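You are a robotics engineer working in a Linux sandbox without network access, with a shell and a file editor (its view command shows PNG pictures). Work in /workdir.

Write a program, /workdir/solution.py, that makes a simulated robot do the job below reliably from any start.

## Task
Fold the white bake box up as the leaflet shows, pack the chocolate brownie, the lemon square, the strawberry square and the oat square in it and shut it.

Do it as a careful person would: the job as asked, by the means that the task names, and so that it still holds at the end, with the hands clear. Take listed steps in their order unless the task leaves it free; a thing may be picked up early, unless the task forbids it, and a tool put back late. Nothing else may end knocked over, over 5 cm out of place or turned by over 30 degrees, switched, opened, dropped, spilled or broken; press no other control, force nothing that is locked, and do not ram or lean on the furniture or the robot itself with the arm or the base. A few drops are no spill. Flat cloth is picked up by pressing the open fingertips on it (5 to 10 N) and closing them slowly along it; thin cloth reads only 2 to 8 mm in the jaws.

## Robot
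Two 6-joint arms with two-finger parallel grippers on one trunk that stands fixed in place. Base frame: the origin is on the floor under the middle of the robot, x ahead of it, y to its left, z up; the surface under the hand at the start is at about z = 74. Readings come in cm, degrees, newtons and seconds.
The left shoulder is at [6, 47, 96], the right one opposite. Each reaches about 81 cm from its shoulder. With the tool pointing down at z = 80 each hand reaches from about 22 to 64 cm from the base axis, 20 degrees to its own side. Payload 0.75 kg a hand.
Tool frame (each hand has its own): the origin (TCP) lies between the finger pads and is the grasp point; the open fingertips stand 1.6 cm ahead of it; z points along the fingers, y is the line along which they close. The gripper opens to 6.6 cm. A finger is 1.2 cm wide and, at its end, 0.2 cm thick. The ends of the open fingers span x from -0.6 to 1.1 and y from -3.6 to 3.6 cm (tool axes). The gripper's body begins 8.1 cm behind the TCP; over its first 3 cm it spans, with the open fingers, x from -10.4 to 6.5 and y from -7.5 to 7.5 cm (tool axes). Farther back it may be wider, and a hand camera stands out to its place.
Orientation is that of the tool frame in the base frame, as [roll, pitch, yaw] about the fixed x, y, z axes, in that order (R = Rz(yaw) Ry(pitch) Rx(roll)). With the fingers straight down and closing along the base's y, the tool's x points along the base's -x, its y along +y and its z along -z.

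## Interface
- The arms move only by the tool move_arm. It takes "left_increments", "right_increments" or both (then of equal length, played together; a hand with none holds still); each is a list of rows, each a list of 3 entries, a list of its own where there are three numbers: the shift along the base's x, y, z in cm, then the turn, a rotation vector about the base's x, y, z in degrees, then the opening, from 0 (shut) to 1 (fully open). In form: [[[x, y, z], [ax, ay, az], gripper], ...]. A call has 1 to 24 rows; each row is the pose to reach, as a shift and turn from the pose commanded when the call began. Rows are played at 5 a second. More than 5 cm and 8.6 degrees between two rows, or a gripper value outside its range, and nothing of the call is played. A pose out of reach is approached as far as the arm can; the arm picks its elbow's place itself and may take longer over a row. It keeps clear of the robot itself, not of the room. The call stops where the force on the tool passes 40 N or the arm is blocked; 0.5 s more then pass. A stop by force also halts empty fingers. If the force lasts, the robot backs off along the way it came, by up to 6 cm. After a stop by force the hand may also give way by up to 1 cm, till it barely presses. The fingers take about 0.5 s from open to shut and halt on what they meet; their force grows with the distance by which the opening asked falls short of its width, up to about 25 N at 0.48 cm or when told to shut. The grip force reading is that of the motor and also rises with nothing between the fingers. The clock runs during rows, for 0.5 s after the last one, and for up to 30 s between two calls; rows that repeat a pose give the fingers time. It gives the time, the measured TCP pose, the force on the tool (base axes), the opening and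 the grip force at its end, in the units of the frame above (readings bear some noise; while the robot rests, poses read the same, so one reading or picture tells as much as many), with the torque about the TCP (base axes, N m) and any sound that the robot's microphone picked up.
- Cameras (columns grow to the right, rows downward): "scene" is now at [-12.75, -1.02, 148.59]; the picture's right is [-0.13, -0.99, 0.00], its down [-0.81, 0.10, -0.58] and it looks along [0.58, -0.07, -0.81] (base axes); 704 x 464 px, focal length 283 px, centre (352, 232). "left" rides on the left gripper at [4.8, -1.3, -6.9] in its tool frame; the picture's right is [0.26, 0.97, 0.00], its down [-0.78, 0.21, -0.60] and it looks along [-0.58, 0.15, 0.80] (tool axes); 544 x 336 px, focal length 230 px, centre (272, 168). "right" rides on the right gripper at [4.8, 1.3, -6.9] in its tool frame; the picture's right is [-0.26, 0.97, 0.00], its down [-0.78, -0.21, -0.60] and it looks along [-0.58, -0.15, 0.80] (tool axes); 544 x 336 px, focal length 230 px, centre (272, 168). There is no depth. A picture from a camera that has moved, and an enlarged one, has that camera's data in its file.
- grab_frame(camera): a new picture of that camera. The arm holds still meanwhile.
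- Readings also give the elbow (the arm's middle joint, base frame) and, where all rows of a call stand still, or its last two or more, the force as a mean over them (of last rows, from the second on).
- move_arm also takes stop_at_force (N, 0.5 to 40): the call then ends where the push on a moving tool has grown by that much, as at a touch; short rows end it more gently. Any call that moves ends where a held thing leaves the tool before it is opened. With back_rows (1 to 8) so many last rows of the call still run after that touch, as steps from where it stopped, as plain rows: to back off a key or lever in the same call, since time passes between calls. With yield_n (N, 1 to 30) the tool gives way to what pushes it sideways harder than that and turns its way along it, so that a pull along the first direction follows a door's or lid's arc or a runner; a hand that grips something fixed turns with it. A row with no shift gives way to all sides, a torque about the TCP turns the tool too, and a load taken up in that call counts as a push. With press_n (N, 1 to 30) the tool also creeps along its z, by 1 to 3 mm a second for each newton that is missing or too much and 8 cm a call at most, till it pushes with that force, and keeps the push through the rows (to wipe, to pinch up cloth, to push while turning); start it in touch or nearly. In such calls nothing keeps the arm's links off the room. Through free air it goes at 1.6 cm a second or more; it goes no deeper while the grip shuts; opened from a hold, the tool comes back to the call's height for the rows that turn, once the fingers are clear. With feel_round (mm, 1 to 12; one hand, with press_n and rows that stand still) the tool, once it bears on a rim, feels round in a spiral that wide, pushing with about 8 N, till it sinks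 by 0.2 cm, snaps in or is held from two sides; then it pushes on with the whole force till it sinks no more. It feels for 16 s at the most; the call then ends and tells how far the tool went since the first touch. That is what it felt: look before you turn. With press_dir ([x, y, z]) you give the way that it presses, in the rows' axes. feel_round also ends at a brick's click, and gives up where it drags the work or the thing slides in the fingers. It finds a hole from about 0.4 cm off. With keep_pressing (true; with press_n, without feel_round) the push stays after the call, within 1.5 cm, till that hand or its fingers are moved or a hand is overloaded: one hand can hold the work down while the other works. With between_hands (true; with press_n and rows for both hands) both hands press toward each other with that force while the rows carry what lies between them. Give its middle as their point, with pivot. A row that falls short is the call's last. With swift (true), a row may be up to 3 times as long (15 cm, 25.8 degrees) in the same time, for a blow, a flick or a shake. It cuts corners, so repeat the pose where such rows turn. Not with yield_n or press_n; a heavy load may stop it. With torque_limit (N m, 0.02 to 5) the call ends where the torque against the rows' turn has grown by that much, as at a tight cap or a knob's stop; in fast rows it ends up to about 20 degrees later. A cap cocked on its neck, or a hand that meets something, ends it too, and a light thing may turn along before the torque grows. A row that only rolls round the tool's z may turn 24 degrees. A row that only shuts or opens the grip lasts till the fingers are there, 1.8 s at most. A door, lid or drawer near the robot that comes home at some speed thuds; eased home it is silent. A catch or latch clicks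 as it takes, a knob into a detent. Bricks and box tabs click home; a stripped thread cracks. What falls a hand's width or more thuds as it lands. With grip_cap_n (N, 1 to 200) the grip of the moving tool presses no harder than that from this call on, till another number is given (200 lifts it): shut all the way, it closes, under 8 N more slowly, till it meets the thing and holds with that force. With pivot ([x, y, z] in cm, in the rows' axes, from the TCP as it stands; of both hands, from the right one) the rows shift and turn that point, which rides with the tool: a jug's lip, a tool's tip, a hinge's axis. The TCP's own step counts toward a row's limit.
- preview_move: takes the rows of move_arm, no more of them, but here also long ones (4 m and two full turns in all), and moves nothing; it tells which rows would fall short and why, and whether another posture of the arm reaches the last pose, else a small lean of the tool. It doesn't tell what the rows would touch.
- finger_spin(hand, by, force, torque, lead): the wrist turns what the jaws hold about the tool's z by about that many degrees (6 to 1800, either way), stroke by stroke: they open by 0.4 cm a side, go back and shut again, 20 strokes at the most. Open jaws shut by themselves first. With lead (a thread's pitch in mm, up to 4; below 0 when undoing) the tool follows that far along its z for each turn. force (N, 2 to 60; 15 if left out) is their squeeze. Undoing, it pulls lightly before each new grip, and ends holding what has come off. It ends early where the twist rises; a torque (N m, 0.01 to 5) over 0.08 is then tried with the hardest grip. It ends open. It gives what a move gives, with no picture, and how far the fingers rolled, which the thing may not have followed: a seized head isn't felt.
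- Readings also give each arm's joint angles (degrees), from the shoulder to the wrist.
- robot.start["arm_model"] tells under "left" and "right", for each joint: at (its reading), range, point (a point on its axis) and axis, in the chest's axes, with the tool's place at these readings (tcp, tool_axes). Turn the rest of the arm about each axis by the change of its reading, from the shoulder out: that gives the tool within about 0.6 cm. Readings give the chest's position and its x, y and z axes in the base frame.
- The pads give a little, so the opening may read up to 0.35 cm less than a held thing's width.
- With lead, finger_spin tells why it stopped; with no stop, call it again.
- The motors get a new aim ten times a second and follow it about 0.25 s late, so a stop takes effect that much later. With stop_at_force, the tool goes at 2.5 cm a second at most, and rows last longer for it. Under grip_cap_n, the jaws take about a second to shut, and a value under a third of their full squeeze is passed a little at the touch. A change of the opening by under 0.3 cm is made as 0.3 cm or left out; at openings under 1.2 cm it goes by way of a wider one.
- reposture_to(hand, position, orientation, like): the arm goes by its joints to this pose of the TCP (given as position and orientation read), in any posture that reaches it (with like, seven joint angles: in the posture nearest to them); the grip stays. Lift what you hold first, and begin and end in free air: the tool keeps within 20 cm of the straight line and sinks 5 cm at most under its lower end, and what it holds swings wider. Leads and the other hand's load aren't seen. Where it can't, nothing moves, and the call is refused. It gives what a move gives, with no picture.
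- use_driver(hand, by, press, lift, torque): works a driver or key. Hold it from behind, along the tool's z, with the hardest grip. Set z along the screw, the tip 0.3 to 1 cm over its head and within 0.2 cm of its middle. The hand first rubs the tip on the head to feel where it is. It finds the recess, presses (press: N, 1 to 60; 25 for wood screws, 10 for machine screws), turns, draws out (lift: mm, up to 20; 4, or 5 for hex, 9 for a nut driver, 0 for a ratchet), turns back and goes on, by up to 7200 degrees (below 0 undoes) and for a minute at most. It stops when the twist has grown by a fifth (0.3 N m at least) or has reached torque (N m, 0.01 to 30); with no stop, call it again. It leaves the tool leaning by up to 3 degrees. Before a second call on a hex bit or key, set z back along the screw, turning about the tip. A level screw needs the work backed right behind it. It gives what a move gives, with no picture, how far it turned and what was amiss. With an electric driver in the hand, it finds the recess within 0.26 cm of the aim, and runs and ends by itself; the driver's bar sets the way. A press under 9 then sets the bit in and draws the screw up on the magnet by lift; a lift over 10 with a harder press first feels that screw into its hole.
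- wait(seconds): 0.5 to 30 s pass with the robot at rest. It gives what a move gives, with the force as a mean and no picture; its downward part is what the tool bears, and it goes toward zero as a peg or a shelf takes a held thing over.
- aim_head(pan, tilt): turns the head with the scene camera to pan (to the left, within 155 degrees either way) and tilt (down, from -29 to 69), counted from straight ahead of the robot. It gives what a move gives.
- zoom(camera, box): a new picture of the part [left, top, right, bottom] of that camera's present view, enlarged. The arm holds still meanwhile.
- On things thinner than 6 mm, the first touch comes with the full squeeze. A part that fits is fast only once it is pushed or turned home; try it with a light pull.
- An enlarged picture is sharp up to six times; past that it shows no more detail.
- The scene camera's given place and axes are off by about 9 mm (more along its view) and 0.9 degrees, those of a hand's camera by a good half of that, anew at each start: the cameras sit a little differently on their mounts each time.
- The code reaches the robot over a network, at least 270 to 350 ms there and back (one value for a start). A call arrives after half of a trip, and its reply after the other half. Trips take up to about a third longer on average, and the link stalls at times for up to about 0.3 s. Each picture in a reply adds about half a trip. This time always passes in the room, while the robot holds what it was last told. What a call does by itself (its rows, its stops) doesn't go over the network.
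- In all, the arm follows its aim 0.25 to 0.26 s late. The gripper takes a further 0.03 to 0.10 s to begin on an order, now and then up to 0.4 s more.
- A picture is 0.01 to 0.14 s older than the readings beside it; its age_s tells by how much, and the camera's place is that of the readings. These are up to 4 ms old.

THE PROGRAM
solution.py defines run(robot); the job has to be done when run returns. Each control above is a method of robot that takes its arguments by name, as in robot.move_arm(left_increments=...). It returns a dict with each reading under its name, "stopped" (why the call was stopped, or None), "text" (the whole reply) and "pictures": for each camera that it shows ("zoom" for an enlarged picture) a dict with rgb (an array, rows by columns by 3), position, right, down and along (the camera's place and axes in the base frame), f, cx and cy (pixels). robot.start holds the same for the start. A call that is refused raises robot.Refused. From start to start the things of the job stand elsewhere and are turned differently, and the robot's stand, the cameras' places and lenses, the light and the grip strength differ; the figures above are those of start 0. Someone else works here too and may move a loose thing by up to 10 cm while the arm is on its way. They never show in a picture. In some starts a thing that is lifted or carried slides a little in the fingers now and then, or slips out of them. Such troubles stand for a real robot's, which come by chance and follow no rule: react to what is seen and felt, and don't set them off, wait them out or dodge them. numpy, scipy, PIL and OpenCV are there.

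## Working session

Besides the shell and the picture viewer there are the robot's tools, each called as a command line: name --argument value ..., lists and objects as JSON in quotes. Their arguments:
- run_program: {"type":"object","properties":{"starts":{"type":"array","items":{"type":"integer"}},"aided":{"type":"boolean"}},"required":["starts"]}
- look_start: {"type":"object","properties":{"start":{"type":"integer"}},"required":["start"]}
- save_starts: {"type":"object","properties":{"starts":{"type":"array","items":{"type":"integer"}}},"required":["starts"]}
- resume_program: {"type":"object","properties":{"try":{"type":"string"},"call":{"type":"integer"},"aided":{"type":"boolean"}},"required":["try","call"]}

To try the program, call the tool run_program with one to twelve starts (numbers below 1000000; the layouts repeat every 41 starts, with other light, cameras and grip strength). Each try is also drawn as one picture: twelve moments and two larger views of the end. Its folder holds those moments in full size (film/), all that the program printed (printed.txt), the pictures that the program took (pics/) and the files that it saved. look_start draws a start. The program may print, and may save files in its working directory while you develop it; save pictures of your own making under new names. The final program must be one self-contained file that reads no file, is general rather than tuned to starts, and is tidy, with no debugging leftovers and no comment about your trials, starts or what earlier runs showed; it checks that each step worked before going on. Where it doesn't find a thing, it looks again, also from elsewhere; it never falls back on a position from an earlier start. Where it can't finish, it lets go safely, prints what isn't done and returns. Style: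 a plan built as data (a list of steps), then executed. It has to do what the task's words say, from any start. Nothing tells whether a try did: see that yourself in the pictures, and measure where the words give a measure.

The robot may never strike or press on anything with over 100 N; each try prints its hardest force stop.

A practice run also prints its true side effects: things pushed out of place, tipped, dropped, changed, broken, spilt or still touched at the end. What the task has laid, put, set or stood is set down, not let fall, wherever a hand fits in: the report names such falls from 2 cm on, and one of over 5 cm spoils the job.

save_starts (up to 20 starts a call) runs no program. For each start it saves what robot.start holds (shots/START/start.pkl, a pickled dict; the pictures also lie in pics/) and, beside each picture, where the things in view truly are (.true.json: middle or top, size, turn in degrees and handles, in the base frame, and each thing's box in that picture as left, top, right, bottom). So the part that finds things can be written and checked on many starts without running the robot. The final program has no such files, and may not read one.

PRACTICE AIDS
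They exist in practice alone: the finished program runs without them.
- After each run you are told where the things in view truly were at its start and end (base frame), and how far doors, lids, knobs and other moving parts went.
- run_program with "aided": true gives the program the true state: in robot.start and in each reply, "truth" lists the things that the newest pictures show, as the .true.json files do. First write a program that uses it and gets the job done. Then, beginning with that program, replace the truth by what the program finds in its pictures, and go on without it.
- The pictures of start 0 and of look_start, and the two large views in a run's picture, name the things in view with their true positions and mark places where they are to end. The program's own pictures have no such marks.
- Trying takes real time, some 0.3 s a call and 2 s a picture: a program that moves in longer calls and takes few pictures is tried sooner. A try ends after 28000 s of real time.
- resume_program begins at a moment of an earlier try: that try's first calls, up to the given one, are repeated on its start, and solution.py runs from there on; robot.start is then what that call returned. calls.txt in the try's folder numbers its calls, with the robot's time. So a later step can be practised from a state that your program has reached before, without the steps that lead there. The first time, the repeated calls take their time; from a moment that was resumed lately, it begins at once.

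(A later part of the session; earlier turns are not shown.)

```bash
cd /workdir; cat src/f_fold.py
```

```text
# --------------------------------------------------------------------------
# Levering panels up from the table
# --------------------------------------------------------------------------

@dataclass
class Lever:
    """One finger stands on the box a little inside a crease; the other bears on the panel beyond it.

    While the hand rolls over the standing finger, the panel's edge clings to the other one's pad.
    Once the panel stands steeply enough to the pad, it slides, and closing the fingers folds it on.
    A flat panel needs so hard a pinch that the standing finger may slip as far as the crease.
    """
    middle: np.ndarray    # of the crease
    out: np.ndarray
    length: float
    start: float
    inset: float
    side: int             # which finger stands
    skew: float           # how far the hand leans along the crease, to keep its wrist bent
    SLIDES = 55

    def clinging(self, roll):
        rise = sine(self.start) + self.inset / self.length * sine(roll)
        return max(self.start, roll + np.degrees(np.arcsin(min(sine(self.SLIDES + 1), rise))))

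    def farthest(self, roll):
        if self.clinging(roll) - roll < self.SLIDES:
            return self.clinging(roll)
        return roll + np.degrees(np.arccos(max(-1.0, (0.45 - self.inset * cosine(roll)) / self.length)))

    def flattening(self, angle):
        """The roll at which the free fingertip bears on a panel that is folded far over."""
        radius = self.length - 1.35
        return bearing([self.inset + radius * cosine(angle), radius * sine(angle) - CARD / 2 * cosine(angle)])

    def width(self, roll, angle):
        """The opening that holds the panel at an angle."""
        if angle - roll < 90:
            return self.inset * cosine(roll) + self.length * cosine(angle - roll) + CARD / 2 * sine(angle - roll)
        return (self.inset * sine(angle) + CARD / 2) / sine(angle - roll)

    def pose(self, roll, angle=None, press=0.0):
        """The hand at a roll, open or holding the panel at an angle."""
        raised = CARD / 2 + 0.2 * sine(max(roll, 0)) + 0.6 * sine(abs(self.skew)) * cosine(roll)
        R = leaning(-self.out, roll) @ turn(self.out, self.skew) @ pointing_down(-self.side * self.out)
        pose = Pose(self.middle - self.out * self.inset + UP * raised, R, side=self.side, push=-press * UP)
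        if angle is None:
            return pose
        width = min(FULL_GAP, self.width(roll, angle))
        squeeze = 1.3 + self.inset * (self.start < 12)
        return pose.but(width=width, gap=width - squeeze * (angle - roll < self.SLIDES))


def chord(bench, crease, panel):
    """The length and the angle of the line from a crease to the far edge of its own or a farther panel."""
    near, far = PANELS[crease], PANELS[panel]
    line = bench.within(bench.on(panel, far.crease + far.out * far.length)[0]) - near.crease - UP * CARD / 2
    return np.hypot(line @ near.out, line[2]), bearing([line @ near.out, line[2]])


def lever_for(bench, crease, panel):
    """The way to lever a panel about a crease that best suits the left arm."""
    (length, start), near = chord(bench, crease, panel), PANELS[crease]
    inset = min(4.6, FULL_GAP - 0.45 - length * (max(cosine(start), 0) + 0.04 * sine(start)))
    levers = [Lever(bench.at(*near.crease[:2], CARD / 2), bench.way(*near.out[:2]), length, max(start, 0), inset,
                    side, skew) for skew in (0, -5, 5, -10, 10, -14, 14) for side in (-1, 1)]

    def merit(lever):
        poses = [lever.pose(roll) for roll in range(0, 41, 8)]
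        return min(6, slack("left", *poses[:3 if start < 4 else 6])), -abs(lever.skew), slack("left", *poses)

    return max(levers, key=merit)


def widest_roll(bench, lever, crease, goal):
    """How far the hand can roll before the arm runs out of reach or the gripper meets the box."""
    for roll in range(42, 14, -2):
        poses = [lever.pose(0), lever.pose(roll / 2), lever.pose(roll, min(goal, lever.farthest(roll)))]
        if slack("left", *poses) > 3 and bench.clearance("left", poses[-1], [crease]) > 0.3:
            break
    return roll


def take_stand(bench, lever, roll, force):
    """Set the standing finger down, and move the lever's pivot to where it has landed."""
    stand, wide = lever.pose(roll), lever.out * min(1.2, max(lever.inset, 1.0))
    bench.move("left", stand.shifted(UP * 7 + wide), stand.shifted(UP * 2 + wide), stand.shifted(UP * 1.4),
               stand.shifted(UP * 0.8), step=2, hold=2)
    bench.home_in("left", 0.25)
    bench.move("left", stand.shifted(UP * 0.1), lever.pose(roll, press=force), step=0.9, hold=2)
    miss = (bench.arms["left"].now(lever.side).tip - stand.tip) * [1, 1, 0]
    lever.inset -= miss @ lever.out
    lever.middle = lever.middle + miss - lever.out * (miss @ lever.out)


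def flatten(bench, lever, roll, start, goal):
    """Fold a panel on until it lies nearly flat between the fingertips, and let it come back."""
    def roll_at(angle):
        return min(roll, np.interp(angle, [start, 135], [roll, lever.flattening(135)]), lever.flattening(max(angle, 135)))

    path = [lever.pose(roll_at(angle), angle, 32) for angle in np.linspace(start, goal, 10)]
    bench.move("left", *path, spin=4, jaw=0.5, hold=2, grip_cap_n=14)
    bench.move("left", *[pose.but(push=-15 * UP) for pose in path[::-2]], spin=6, jaw=0.9, hold=0)


def leave_stand(bench, lever):
    """Open and roll back slowly, since a panel that snaps back loses its crease."""
    arm = bench.arms["left"]
    with suppress(Trouble):
        roll = np.degrees(np.arcsin(arm.now().R[:, 2] @ lever.out))
        eased = lever.pose(roll, press=9).but(gap=arm.width + 0.3)
        bench.move("left", eased, eased, lever.pose(0.7 * roll, press=9), lever.pose(2, press=6), jaw=0.45, hold=0)
    bench.move("left", lever.pose(2).shifted(UP * 0.8), lever.pose(0).shifted(UP * 7))


def stroke(bench, _, crease, panel, goal, gives):
    """Lever a panel about a crease toward an angle. Of the two creases on the way, the one named last gives."""
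    arm, lever = bench.arms["left"], lever_for(bench, crease, panel)
    bench.approach("left", lever.pose(0).shifted(UP * 7))
    bench.expect_folding(gives, min(goal, lever.farthest(42)), PANELS_ON[panel])
    widest, first = widest_roll(bench, lever, crease, goal), min(0.0, 0.15 * lever.start - 3)
    force = np.interp(lever.start, [10, 45], [26, 19])

    def press():
        return np.clip(-arm.wanted.push[2] + 0.7 * (force - arm.force[2]), force - 6, force + 14)

    take_stand(bench, lever, first, force + 3)
    with suppress(Trouble):
        bench.move("left", lever.pose(first, lever.start, press()), jaw=0.4, hold=4, grip_cap_n=13)
        for roll in np.linspace(0, widest, 5)[1:]:
            angle = min(goal, lever.clinging(roll))
            bench.move("left", lever.pose(roll, angle, press()), spin=3, jaw=0.3, hold=0,
                       grip_cap_n=np.interp(lever.start, [3, 7], [18, 9]))
            if lever.start < 12 and arm.grip < 2:
                break
        if goal > 150 and lever.inset > lever.length + 0.2 and angle > 80:
            flatten(bench, lever, roll, angle, goal)
        else:
            last = min(goal, lever.farthest(roll), roll + 108)
            while angle + 1 < last and arm.width < lever.width(roll, angle) + 0.35:
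                angle = min(angle + 20, last)
                bench.move("left", lever.pose(roll, angle, press() + 6), jaw=0.35, hold=2, grip_cap_n=14)
    leave_stand(bench, lever)


def square_up(bench, _, name):
    """Pinch a side wall upright, with the inner finger standing on the floor."""
    lever = replace(lever_for(bench, name, name), inset=3.5)
    stand = lever.pose(0, press=12)
    bench.approach("left", lever.pose(0).shifted(UP * 7))
    bench.sight.doubt([name], 3.5)
    take_stand(bench, lever, 0, 12)
    bench.move("left", stand.but(gap=3.3), jaw=0.5, hold=3, grip_cap_n=8)
    bench.move("left", stand, lever.pose(0).shifted(UP * 0.8), lever.pose(0).shifted(UP * 7), jaw=0.6)


# --------------------------------------------------------------------------
# Pushing the sides and the ears round their creases
# --------------------------------------------------------------------------

def holding_pose(bench, hand, spot, others):
    """How a hand best presses both fingertips on a flat spot while the other goes through some poses."""
    def merit(pose):
        return min(slack(hand, pose) / 3, bench.clearance(hand, pose), 3 * bench.headroom(hand, pose) - 2, 4,
                   *(hands_apart({hand: pose, other(hand): working}) for working in others))

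    return max((Pose(spot + UP * (CARD + 0.6 * sine(lean)), leaning(toward, lean) @ pointing_down(s * np.cross(UP, toward)))
                for lean in (15, 25, 35, 42) for toward in map(heading, SIDE[hand] * np.arange(60, 151, 15))
                for s in (-1, 1)), key=merit)


def sweep_poses(bench, name, angles):
    """The shut fingers, upright, as they push a side wall through these angles."""
    panel, poses = PANELS[name], []
    middle, out = bench.at(*panel.crease[:2], CARD / 2), bench.way(*panel.out[:2])
    for angle in angles:
        top = panel.length * sine(angle)
        z = top - 1.1 * sine(max(90, angle))
        at_face = (z * cosine(angle) + CARD / 2) / sine(angle)
        at_edge = panel.length * cosine(angle) + CARD / 2 * sine(angle) + 0.38 * (top - z)
        poses.append(Pose(middle + out * (max(at_face, at_edge) + 0.2) + UP * z, pointing_down(bench.way(-1, 0)), 0.0))
    return poses


def sweep(bench, attempt, name):
    """Push a side wall far over the floor, so that it springs back to upright."""
    start, out = bench.sight.fold(name), bench.way(*PANELS[name].out[:2])
    goal, force = 142, 24 + 4 * min(attempt, 3)
    poses = sweep_poses(bench, name, [start, *np.linspace(start + 15, goal, 9)])
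    low = min(1.4, poses[0].tip[2] - TABLE - 0.7) * (start < 65)
    before = poses[0].shifted(out * (0.8 + 0.38 * low) - UP * low)
    bench.approach("left", before.shifted(UP * 3))
    bench.expect_folding(name, goal + 15, PANELS_ON[name])
    bench.move("left", before, hold=2)
    bench.home_in("left", 0.3)
    with suppress(Trouble):
        bench.move("left", *poses[1:])
        bench.move("left", poses[-1].but(push=-force * UP), hold=12)
    back = sweep_poses(bench, name, np.linspace(goal - 7, 70, 6))
    bench.move("left", *back, back[-1].shifted(out * 0.5 + UP * 4))


def touching(bench, name, spot, folds, R, side):
    """A finger (or both, shut: side 0) as it bears on a panel's outer face, its tip over a spot of the panel."""
    point, axes = bench.on(name, [*spot, 0], folds)
    local = finger_edges(side) @ R.T @ axes
    over = PANELS[name].beyond(local + [*spot, 0]) <= 0
    return Pose(point - axes[:, 2] * (local[over, 2].max() + CARD / 2), R, FULL_GAP * abs(side), side)


def ear_poses(bench, name, angles, pinch):
    """A finger takes an ear round its crease.

    At first that is the outer finger, low down, where it hardly bends the side wall. To pinch, it is the
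    inner one, and the outer one backs the side wall up.
    """
    panel = PANELS[name]
    sign, wall = int(np.sign(panel.crease[0])), min(bench.sight.fold(panel.parent), 84)
    inward, poses = bench.way(-sign, 0), []
    for angle in angles:
        radius = np.interp(angle, [0, 90], [3.8, 3.2 if pinch else 2.4])
        spot = (sign * (10.4 if pinch else 9.4), panel.crease[1] + panel.out[1] * radius)
        folds = {name: angle, panel.parent: wall}
        pose = touching(bench, name, spot, folds, pointing_down(sign * inward), sign if pinch else -sign)
        if pinch:
            behind = bench.on(panel.parent, [sign * 13, panel.crease[1], -CARD / 2], folds)[0]
            pose.gap = min(FULL_GAP, (pose.tip - behind) @ inward + np.interp(angle, [70, 95, 115], [1.5, 0.6, 0]))
        poses.append(pose)
    return poses


def fold_ear(bench, _, name, goal):
    start = bench.sight.fold(name)
    pinch = start > 35
    goal = goal if pinch else 105
    poses = ear_poses(bench, name, np.linspace(start, goal, 11), pinch)
    before = poses[0].shifted(-1.3 * bench.on(name, PANELS[name].crease)[1][:, 2] * [1, 1, 0])
    clear = UP * 5 + bench.way(*np.sign(PANELS[name].crease[:2]) * [3, -2.5]) * (not pinch)
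    bench.approach("left", before.shifted(clear))
    bench.expect_folding(name, goal, [PANELS[name].parent])
    bench.move("left", before, step=1.5, hold=2)
    bench.home_in("left", 0.3)
    with suppress(Trouble):
        bench.move("left", *poses, jaw=0.6, hold=2, grip_cap_n=15)
    back = ear_poses(bench, name, np.linspace(goal, springs_back_to(goal) - 15, 5), pinch)
    bench.move("left", *back, back[-1].shifted(clear), jaw=0.8)


def hold_inner_wall(bench):
    """The right hand holds the flat inner wall down, out of the way of the work on the sides and ears."""
    working = sweep_poses(bench, "right side", [60, 160])
    with bench.supposing(bench.sight.place, {"left side": 82, "right side": 82}):
        for name in ("left front ear", "right front ear"):
            working += ear_poses(bench, name, [0, 45, 90, 110], False) + ear_poses(bench, name, [55, 90], True)
        pose = holding_pose(bench, "right", bench.at(0, -16.3), working)
    bench.hold_down("right", pose, 19)


def place_for_sides(bench):
    return bench.clear_of_slate((max(38.5, bench.near_edge + 14.5), 25, 0), ((-13.5, -20), (13.5, 0)))


def place_for_inner_wall(bench):
    return bench.clear_of_slate(place_for_sides(bench), ((-3, -23), (3, 0)))


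def place_for_wings(bench):
    return bench.clear_of_slate((max(39.5, bench.near_edge + 13.5), 15, 0), ((-9, -10), (9, 0)))


# --------------------------------------------------------------------------
# Rolling the front wall over the ears
# --------------------------------------------------------------------------

FRONT = PANELS["front wall"].crease[1]
LATCHED = {"front wall": 89, "wall top": 83, "inner wall": 97}
SPRUNG = {"front wall": 58, "wall top": 33, "inner wall": 84}


def roll_poses(bench, tilt):
    """The right hand's outer finger raises the front wall, then its inner one takes the inner wall round."""
    def pose(lean, y, z, gap=FULL_GAP):
        R = leaning(bench.way(-1, 0), tilt) @ leaning(bench.way(0, -1), lean) @ pointing_down(bench.way(0, 1))
        return Pose(bench.at(-1, FRONT + y, z + 0.6 * (sine(tilt) - 0.2)), R, gap, -1)

    def raising(angle, clear):
        out = CARD / 2 + clear
        return pose(30, -4 * cosine(angle) - out * sine(angle), CARD / 2 + 4 * sine(angle) - out * cosine(angle))

    def rolling(top, inner, lean):
        folds = {"front wall": 91, "wall top": top, "inner wall": inner}
        _, y, z = bench.within(bench.on("inner wall", PANELS["inner wall"].crease - [0, 3.7, CARD / 2], folds)[0])
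        gap = (y - FRONT + 0.05) / cosine(lean)
        return pose(lean, -0.05, z - gap * sine(lean), gap)

    start = min(bench.sight.fold("front wall"), 80)
    stages = [(6, 81, 30), (7, 97, 28), (9, 112, 24), (12, 125, 20), (18, 133, 15), (28, 135, 8), (50, 122, 2)]
    return [raising(start - 3, 1.2), *[raising(a, 0.2 * cosine(a)) for a in np.linspace(start, 91, 6)],
            pose(30, -0.15, 5.0), pose(30, -0.15, 5.0, 4.3), *[rolling(*stage) for stage in stages]]


def rolling_tilt(bench):
    """How well the right arm can roll the wall, and how far it best tilts toward the robot for that."""
    return max((bench.ease("right", *roll_poses(bench, tilt)[::2], roll_poses(bench, tilt)[-1]) - tilt / 100, tilt)
               for tilt in (12, 20, 28, 34))


@cache
def place_for_rolling(bench):
    def merit(place):
        with bench.supposing(place):
            return rolling_tilt(bench)[0] - abs(place[0] - 35) / 50 - abs(place[2]) / 100

    return max((bench.clear_of_slate((max(x, bench.near_edge + 6.5), 14.5, yaw), ((-9, -9.6), (9, 0)), ((-5, -13.5), (2, 0)))
                for x in (31, 33, 35) for yaw in (0, 10, 20)), key=merit)


def pressing_pose(bench, spot):
    """How the left hand best sets its shut fingertips on a spot beside the right one."""
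    def merit(pose):
        return min(slack("left", pose) / 3, *(hands_apart({"left": way, "right": bench.arms["right"].wanted})
                                              for way in (pose, pose.backed(5))))

    return max((Pose(spot, leaning(heading(toward), lean) @ pointing_down(heading(closing)), 0.0)
                for lean in (20, 30, 40) for toward in range(30, 121, 15) for closing in range(0, 360, 45)), key=merit)


def let_go_of_front(bench, pose):
    wide = pose.but(gap=FULL_GAP).shifted(bench.way(0, -2) + UP * 2)
    bench.move("right", pose, wide, wide.shifted(bench.way(0, -2) + UP * 5), step=1, jaw=0.6)


def press_tabs_home(bench):
    """The right hand keeps the two walls lightly together; both hands push down until the tabs click."""
    right, clicks = bench.arms["right"], bench.rig.clicks
    clamp = right.wanted.shifted(UP * (right.now(-1).tip - right.wanted.tip)[2]).but(push=-4 * UP)
    bench.move("right", clamp)
    bench.withdraw("left")
    presser = pressing_pose(bench, bench.at(6, FRONT + 0.45, 5.5))
    bench.travel("left", presser.backed(12))
    bench.move("left", presser.backed(2).shifted(UP * 0.7), presser.shifted(UP * 0.8), hold=2)
    bench.home_in("left")
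    bench.move("left", presser.shifted(-UP * 0.2).but(push=-8 * UP), hold=3)
    with suppress(Trouble):
        for force in (14, 20, 26, 31, 35, 38, 41):
            clamp = clamp.shifted(-UP * 0.2).but(push=-8 * UP)
            bench.move("right", clamp, hold=3, grip_cap_n=6)
            bench.move("left", presser.shifted(-UP * 0.3).but(push=-force * UP), hold=3)
            if bench.rig.clicks > clicks + 1 or bench.arms["left"].force[2] > 35:
                break
    loose = clamp.but(gap=1.6, width=None, push=np.zeros(3)).shifted(bench.way(0, -0.3))
    bench.move("right", loose, hold=3)
    bench.move("left", presser.shifted(UP), presser.backed(8), hold=2)
    let_go_of_front(bench, loose)
    return bench.rig.clicks > clicks


def roll_front(bench, _):
    poses = roll_poses(bench, rolling_tilt(bench)[1])
    bench.hold_down("left", holding_pose(bench, "left", bench.at(0, 1), poses[:1] + poses[6:]), 18)
    bench.approach("right", poses[0].shifted(UP * 6 + bench.way(0, -2)))
    for name, angle in SPRUNG.items():
        bench.sight.expect_fold(name, angle, 13)
    bench.move("right", poses[0], hold=2)
    bench.home_in("right", 0.25)
    for part in (poses[1:8], *([pose] for pose in poses[8:])):
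        bench.move("right", *part, step=0.6, jaw=0.4, spin=3, hold=2, grip_cap_n=15)
    bench.move("right", poses[-1].but(gap=0, width=0.9), hold=5, grip_cap_n=200)
    if bench.arms["right"].width > 1.6:
        let_go_of_front(bench, poses[-1].but(gap=bench.arms["right"].width))
    elif press_tabs_home(bench):
        for name, angle in LATCHED.items():
            bench.sight.expect_fold(name, angle, 13 if name == "front wall" else 1)
    bench.withdraw("left")
    for name in PANELS:
        if "side" in name or "front ear" in name:
            bench.sight.expect_fold(name, 87.5, 2.5)
```

```bash
cd /workdir; cat src/g_lid.py src/h_pack.py
```

```text
# --------------------------------------------------------------------------
# The back wall and the lid
# --------------------------------------------------------------------------

TUCKED_IN = [{"back wall": 87.5, "lid": lid, "lid flap": 178 - lid} for lid in (93, 87, 82, 77)]
SPRUNG_OPEN = {"back wall": 42, "lid": 50, "lid flap": 50}


def from_behind(bench, lean):
    return leaning(bench.way(0, 1), lean) @ pointing_down(bench.way(0, 1))


def on_flap(bench, lid, depth):
    """The shut fingers at the foot of the flap, that much deeper than touching it."""
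    flap = bench.sight.fold("lid flap")
    beyond = (0.7 * cosine(flap) + CARD / 2) / sine(flap) + 0.15 - depth
    tip = bench.on("lid", PANELS["lid flap"].crease + [0, beyond, 0.7], {"back wall": 0, "lid": lid})[0]
    return Pose(tip, from_behind(bench, 51), 0.0)


def on_back(bench, name, radius, wall, lid, lean=51):
    """The shut fingers on the outside of the back wall or the lid."""
    spot = (0, PANELS[name].crease[1] + radius)
    pose = touching(bench, name, spot, {"back wall": wall, "lid": lid}, from_behind(bench, lean), 0)
    return pose.shifted(UP * max(0.0, TABLE + 0.7 - pose.tip[2]))


def on_hinge(bench, wall, force):
    """The shut fingers in the corner under the lid's hinge, pushing along the back wall."""
    tip, axes = bench.on("back wall", PANELS["lid"].crease + [0, 0.3, 0.4], {"back wall": wall})
    return Pose(tip, from_behind(bench, 51), 0.0, push=-force * axes[:, 1])


def on_front(bench):
    """The right hand's fingertips on top of the front wall."""
    return Pose(bench.at(0, FRONT + 0.8, 5.6), leaning(bench.way(0, -1), 40) @ pointing_down(bench.way(1, 0)))


def hold_front_wall(bench):
    bench.hold_down("right", on_front(bench), 15)


def scoop_lid(bench, _):
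    """Lift the lid by its flap until it is past upright, and let it back gently."""
    start = max(0.0, bench.sight.fold("lid"))
    before = on_flap(bench, start, -3.2)
    bench.approach("left", before.shifted(UP * 5))
    bench.expect_folding("lid", 100, ["back wall", "lid flap"])
    bench.move("left", before, hold=2)
    bench.home_in("left", 0.3)
    arc = [on_flap(bench, lid, 0.65) for lid in (*np.linspace(start, 100, 11), *range(90, 39, -10))]
    bench.move("left", *arc, on_flap(bench, 36, -2.5), step=1.5)


def raise_back_wall(bench, _):
    """Slide down the lid to its hinge, lift that off the table, then push the back wall upright."""
    sight, wall = bench.sight, max(0.0, bench.sight.fold("back wall"))
    under = [on_back(bench, "lid", 13, wall, lid, 70) for lid in np.linspace(sight.fold("lid") - 19, 80 - wall, 5)]
    down = [on_back(bench, "lid", radius, wall, lid - wall, lean) for radius, lid, lean in ((8, 80, 60), (4, 78, 52), (1.6, 76, 51))]
    bench.approach("left", under[0].shifted(bench.way(0, 5)), 8)
    bench.expect_folding("back wall", 45, ["lid"])
    bench.move("left", *under, *down, on_hinge(bench, wall, 0).shifted(bench.way(0, 0.8)), step=1.5, hold=2)
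    bench.home_in("left")
    lift = [on_hinge(bench, angle, 9) for angle in np.linspace(wall, 38, 7)]
    bench.move("left", on_hinge(bench, wall, 9), hold=3)
    bench.move("left", *lift, lift[-1], lift[-2], lift[-3], on_hinge(bench, 14, 4), step=0.5)
    bench.move("left", on_back(bench, "back wall", 3.8, 14, 50).shifted(bench.way(0, 3.5)), step=1)
    sight.expect_fold("lid", 55, 8)
    if bench.look() and sight.fold("back wall") < 7:
        raise Trouble("the back wall stayed down")
    bench.expect_folding("back wall", 90, ["lid", "lid flap"])
    push = [on_back(bench, "back wall", 3.8, angle, 50) for angle in range(18, 91, 12)]
    bench.move("left", *push, *push[:0:-1], push[1].shifted(bench.way(0, 8) + UP * 2), step=1.5)


def at_front(bench, y, z):
    """The right hand's open fingers side by side, their foremost corners at a place over or before the box."""
    R = leaning(bench.way(0, -1), 38) @ pointing_down(bench.way(1, 0))
    return Pose(bench.at(0, y - 0.6 * cosine(38), z - 0.6 * sine(38)), R)


def tucking(bench, slope, flap, radius):
    """The same on the flap's face, where the lid and the flap point in these directions."""
    folds = {"back wall": 86, "lid": slope - 86, "lid flap": flap - slope}
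    _, y, z = bench.within(bench.on("lid flap", PANELS["lid flap"].crease + [0, radius, -CARD / 2], folds)[0])
    return at_front(bench, y, max(z, 6.4))


def astride(bench, wall, lean, gap=FULL_GAP):
    """The left hand with its lower fingertip on the back wall."""
    tip = bench.on("back wall", PANELS["back wall"].crease + [0, 3.5, -CARD / 2], {"back wall": wall})[0]
    return Pose(tip, from_behind(bench, lean), gap, 1, push=0.11 * max(0, wall - 40) * bench.way(0, -1))


def bowing(bench, lid):
    """The same, bowed so far that the upper fingertip holds the lid at an angle."""
    return astride(bench, 89, 90 - lid + np.degrees(np.arcsin(1.75 * sine(lid) / FULL_GAP)))


def shutting_ease(bench):
    return min(bench.ease("left", on_flap(bench, 0, -3.2), on_flap(bench, 100, 0), on_hinge(bench, 0, 0),
                          astride(bench, 70, 66), bowing(bench, 72), bowing(bench, 98)),
               bench.ease("right", on_front(bench), at_front(bench, -6.6, 6.4), at_front(bench, -14, 7)))


def shut_lid(bench, _):
    """The left hand brings the back wall up and the lid down; the right stops the box, then tucks the flap in."""
    sight, stop, wall = bench.sight, at_front(bench, FRONT - 0.15, 4.2), min(bench.sight.fold("back wall") - 6, 50)
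    bench.approach("right", stop.shifted(bench.way(0, -1.5) + UP * 4), 9)
    bench.move("right", stop.shifted(bench.way(0, -1.5)), stop, hold=2)
    bench.home_in("right")
    first = on_back(bench, "back wall", 3.5, wall, 50)
    bench.approach("left", first.shifted(bench.way(0, 9) + UP * 3), 5)
    bench.move("left", first.shifted(bench.way(0, 2)), hold=2)
    bench.home_in("left", 0.3)
    bows = {lid: bowing(bench, lid) for lid in (62, 72, 76, 80, 83, 85, 87, 91, 95)}
    bench.move("left", first, on_back(bench, "back wall", 3.5, wall + 16, 50, 56), astride(bench, 66, 60, 0.0),
               astride(bench, 70, 64, 0.0), step=1.5)
    bench.move("left", astride(bench, 70, 66), astride(bench, 80, 62), astride(bench, 89, 56), bows[62], bows[72],
               step=1.5, spin=4, jaw=1)
    bench.move("right", at_front(bench, -12, 4.5), at_front(bench, -12.5, 9.4), hold=2)
    sight.expect_place(sight.place + bench.way(0, -0.4), 0.3)
    for name, angle, spread in (("back wall", 88, 2), ("lid", 70, 4), ("lid flap", sight.fold("lid flap"), 4)):
        sight.expect_fold(name, angle, spread)
    bench.look()
    slope, flap = sight.fold("back wall") + sight.fold("lid"), sight.fold("lid flap")
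    sight.expect_place(sight.place + bench.way(0, -0.3), 0.5)
    bench.move("right", tucking(bench, slope, slope + flap, 3.0).shifted(bench.way(0, -1.2)),
               *[tucking(bench, slope, *turned) for turned in np.linspace((slope + flap, 3.0), (264, 2.6), 4)], step=0.8)
    for lid, sunk, radius in ((76, 0.5, 2.6), (80, 3.5, 2.6), (83, 7, 2.4), (85, 9, 2.2)):
        bench.rig.move({"left": [bows[lid]], "right": [tucking(bench, slope + sunk, 270, radius)]}, spin=2, step=0.5)
    bench.move("right", at_front(bench, -8.2, 6.7), at_front(bench, -14, 7), step=1)
    bench.move("left", bows[87], bows[91], bows[95], spin=2, hold=2)
    off = bows[95].but(push=np.zeros(3))
    bench.move("left", off.shifted(bench.way(0, 0.6) + UP * 0.6), off.shifted(bench.way(0, 2) + UP * 3), step=0.5)


def press_lid(bench, _):
    """Press a lid whose flap is in, but that stands ajar, with a fingertip."""
    spot = bench.on("lid", PANELS["lid flap"].crease + [0, -2, -CARD / 2])[0]
    pose = Pose(spot, leaning(bench.way(0, 1), 15) @ pointing_down(bench.way(1, 0)), 0.0)
    bench.approach("left", pose.shifted(UP * 3))
    bench.move("left", pose.but(tip=bench.at(0, -5.7, 5.3), push=-6 * UP), step=0.6, hold=3)
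    bench.move("left", pose.shifted(UP * 3), step=0.6)


def covered(bench, shot):
    """Whether a shot shows white card where the cakes lie."""
    R, p = bench.sight.camera(shot)
    tops = np.array([cake.top() for cake in bench.cakes.values()])
    tints = tint(sample(shot.rgb, shot.pixels((tops - p) @ R)), bench.white[None])
    return np.mean(abs(tints[..., 1:]).sum(-1) < 0.2) > 0.5


def check_lid(bench):
    """See whether the lid has sprung open again, or else how far down it lies."""
    bench.clear_view()
    sight, shot = bench.sight, bench.box_shot()

    def fit(folds):
        with bench.supposing(sight.place, folds):
            return np.nansum(sight.evidence(shot, sight.rough_fit(shot, sight.x)) - 0.4)

    folds, spread = (max(TUCKED_IN, key=fit), 0.5) if covered(bench, shot) else (SPRUNG_OPEN, 8)
    for name, angle in folds.items():
        sight.expect_fold(name, angle, spread)
    bench.check()


# --------------------------------------------------------------------------
# Packing
# --------------------------------------------------------------------------

SLOTS = [(3.1, 3.3), (-3.1, 3.3), (3.1, -2.9), (-3.1, -2.9)]
LEANS = [s * lean for lean in (1, 12, 20, 26, 31, 36, 41) for s in (-1, 1)]
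CAKE_GRIP, SNUG, LOOSE = 4.0, CAKE_WIDTH - 1.0, CAKE_WIDTH + 0.5


@dataclass(order=True)
class Way:
    """How a cake gets from one place to another: the same hand and lean at both keep it level."""
    merit: float
    hand: str
    lean: float
    closing_there: float
    closing_here: float


def cake_grip(middle, closing, lean, gap=FULL_GAP):
    """The fingers on two sides of a cake, leaning about the line along which they close."""
    R = turn(heading(closing), lean) @ pointing_down(heading(closing))
    return Pose(middle + 0.8 * R[:, 2] * [1, 1, 0] + UP * (0.45 + 0.6 * sine(abs(lean)) - CAKE_HEIGHT / 2), R, gap)


def grips(bench, cake, gap, neighbours):
    """For each hand and lean, how well the hand gets at a cake in a place, and along which bearing best."""
    def merit(hand, pose):
        over = pose.shifted(UP * 6)
        ease = bench.ease(hand, pose, over)
        if ease < 0:
            return ease
        return min(ease, 2 * bench.clearance(hand, pose, fingers=True), 2 * bench.clearance(hand, over),
                   *(0.5 + 2 * neighbour.gap_to(finger_points(pose)).min() for neighbour in neighbours))

    return {(hand, lean): max((merit(hand, cake_grip(cake.middle, cake.yaw + k, lean, gap)), cake.yaw + k)
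                              for k in range(0, 360, 90)) for hand in SIDE for lean in LEANS}


def best_way(there, here):
    return max(Way(min(there[key][0], here[key][0]) - abs(key[1]) / 300, *key, there[key][1], here[key][1]) for key in there)


def in_slot(bench, slot):
    return Cake(bench.at(*slot, CARD + CAKE_HEIGHT / 2), bench.sight.place[2])


def in_tray(bench, cake):
    return outside(cake.outline(), bench.sight.place, 8.3).max() < 0


def cakes_packed(bench):
    return sum(in_tray(bench, cake) for cake in bench.cakes.values())


def packing_ways(bench):
    """For each cake that is not yet in a slot, the slot that it is best given and the way there."""
    slots, loose = [in_slot(bench, slot) for slot in SLOTS], []
    for cake in bench.cakes.values():
        taken = [slot for slot in slots if outside(cake.outline(), slot.place, CAKE_WIDTH / 2).max() < 0.8]
        slots = [slot for slot in slots if slot not in taken]
        loose += [] if taken else [cake]
    taking = [grips(bench, cake, FULL_GAP, bench.beside(cake)) for cake in loose]
    laying = [grips(bench, slot, LOOSE, [cake for cake in bench.cakes.values() if cake not in loose]) for slot in slots]
    ways = [[best_way(there, here) for here in laying] for there in taking]
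    order = max(permutations(range(len(slots)), len(loose)),
                key=lambda order: sum(np.sqrt(max(row[k].merit, 0)) for row, k in zip(ways, order)))
    return [(cake, slots[k], row[k]) for cake, row, k in zip(loose, ways, order)]


def relays(bench, cake, slot):
    """The ways to free spots on the slate from which a cake can get to its slot, best first."""
    there, here, options = grips(bench, cake, FULL_GAP, bench.beside(cake)), grips(bench, slot, LOOSE, []), []
    for along in range(-12, 13, 3):
        spot = Cake(np.array([*placed(np.array([0, along]), bench.slate), TABLE + SLATE_HEIGHT + CAKE_HEIGHT / 2]), bench.slate[2])
        if all(np.linalg.norm(spot.middle - other.middle) > 7 for other in bench.cakes.values()):
            between = grips(bench, spot, FULL_GAP, bench.beside(cake))
            way = best_way(there, between)
            options.append((cake, spot, replace(way, merit=min(way.merit, best_way(between, here).merit))))
    return sorted((option for option in options if option[2].merit > 0), key=lambda option: option[2], reverse=True)


@cache
def place_for_packing(bench):
    def merit(place):
        with bench.supposing(place, {"back wall": 38, "lid": 50}):
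            ease = shutting_ease(bench)
            return ease if ease < 0.2 else min(ease, 0.6) + sum(np.sqrt(max(way.merit, 0)) for _, _, way in packing_ways(bench))

    return max((bench.clear_of_slate((max(x, bench.near_edge + 8.5), y, 0), ((-9, -10.5), (9, 0)))
                for x in (31, 35, 39) for y in (4, 8)), key=merit)


def holds_cake(arm):
    return SNUG + 0.12 < arm.width < CAKE_WIDTH + 0.2


def take_cake(bench, cake, way):
    """Look at a cake from above and again from close by, grip it lightly and lift it."""
    hand = way.hand

    def see_cake(near, within):
        seen = fit_cake(bench.sight, bench.rig.shot(hand), bench.white[hand], near.middle, within + 0.6)
        if seen.fit < 0.8 * PLAIN_FIT or np.linalg.norm(seen.middle - near.middle) > within:
            raise Trouble("a cake is not where it was")
        return seen

    bench.travel(hand, cake_grip(cake.middle, way.closing_there, way.lean).shifted(UP * 7))
    seen = see_cake(cake, 1.8)
    pose = cake_grip(seen.middle, way.closing_there + (seen.yaw - way.closing_there + 45) % 90 - 45, way.lean)
    bench.move(hand, pose.shifted(UP * 2.4), hold=2)
    bench.home_in(hand)
    see_cake(seen, 0.6)
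    bench.move(hand, pose, step=1.2, hold=2)
    bench.home_in(hand, 0.25)
    bench.move(hand, pose.but(gap=LOOSE + 0.2), hold=0)
    bench.move(hand, pose.but(gap=SNUG), hold=4, grip_cap_n=CAKE_GRIP)
    if not holds_cake(bench.arms[hand]):
        raise Trouble("the grip missed a cake")
    higher = UP * (bench.arms[hand].now().tip - pose.tip)[2]
    bench.move(hand, pose.but(gap=SNUG).shifted(UP * 1.5), step=1)
    return pose.but(gap=LOOSE), higher


def carry(bench, hand, goal):
    """Take a cake low over the other cakes and the box's walls, turning early or late as suits the arm."""
    start, under = bench.arms[hand].wanted, goal.tip[2] - bench.base_height(goal.tip)

    def raised(pose):
        return pose.above(under + np.interp(outside(pose.tip, bench.sight.place, 8.8), [8, 13], [6.3, 4.0]))

    if bench.arms[hand].adrift:
        bench.move(hand, raised(start))
        bench.rig.settle(hand)
    turns = bench.by_joints(hand, raised(start), raised(goal))
    paths = [[raised(pose.but(tip=start.tip + (goal.tip - start.tip) * share))
              for pose, share in zip(turns, np.linspace(0, 1, len(turns)) ** pace)] for pace in (1, 0.4, 2.5)]
    bench.move(hand, *max(paths, key=lambda path: min(5, slack(hand, *path))), step=4, hold=2)


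def clear_of_lid(bench, hand, pose):
    """The pose, moved toward the box's front so that the hand can rise past the open lid."""
    def merit(moved):
        rising = [moved.shifted(UP * height) for height in (0, 5, 10, 15)]
        return min(4, slack(hand, *rising), *(bench.clearance(hand, each, fingers=True) for each in rising))

    return max((pose.shifted(bench.way(0, -shift)) for shift in range(0, 11, 2)), key=merit)


def lay_cake(bench, hand, pose):
    """Carry a cake to a place and set it down."""
    held = pose.but(gap=SNUG).shifted(UP * 0.2)
    carry(bench, hand, held)
    if bench.base_height(pose.tip) == CARD:
        bench.confirm()
    bench.home_in(hand, 0.3)
    if not holds_cake(bench.arms[hand]):
        raise Trouble("a cake has slipped out")
    bench.move(hand, held.shifted(UP * 2.3), step=1.5, hold=2)
    bench.home_in(hand)
    bench.move(hand, held, step=0.8, hold=2)
    bench.home_in(hand)
    bench.move(hand, held.but(gap=pose.gap), hold=3)
    bench.move(hand, pose.shifted(UP * 2), pose.shifted(UP * 6), clear_of_lid(bench, hand, pose.shifted(UP * 7)), step=2)


def pack_cake(bench, _):
    """Move the first cake that has a way to a free slot there, or else move one nearer on the slate."""
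    ways = packing_ways(bench)
    free = [(cake, slot, way) for cake, slot, way in ways
            if all(other.gap_to(slot.outline()).min() > 0.2 for other in bench.beside(cake))]
    moves = [move for move in free if move[2].merit > 0] \
        or [move for cake, slot, _ in free for move in relays(bench, cake, slot)]
    if not moves:
        raise Trouble("no hand can take a cake to the box")
    cake, goal, way = moves[0]
    taken, higher = take_cake(bench, cake, way)
    try:
        lay_cake(bench, way.hand, cake_grip(goal.middle + higher, way.closing_here, way.lean, LOOSE))
        cake.middle = goal.middle
    except Trouble:
        if holds_cake(bench.arms[way.hand]):
            lay_cake(bench, way.hand, taken.shifted(higher))
        raise
```

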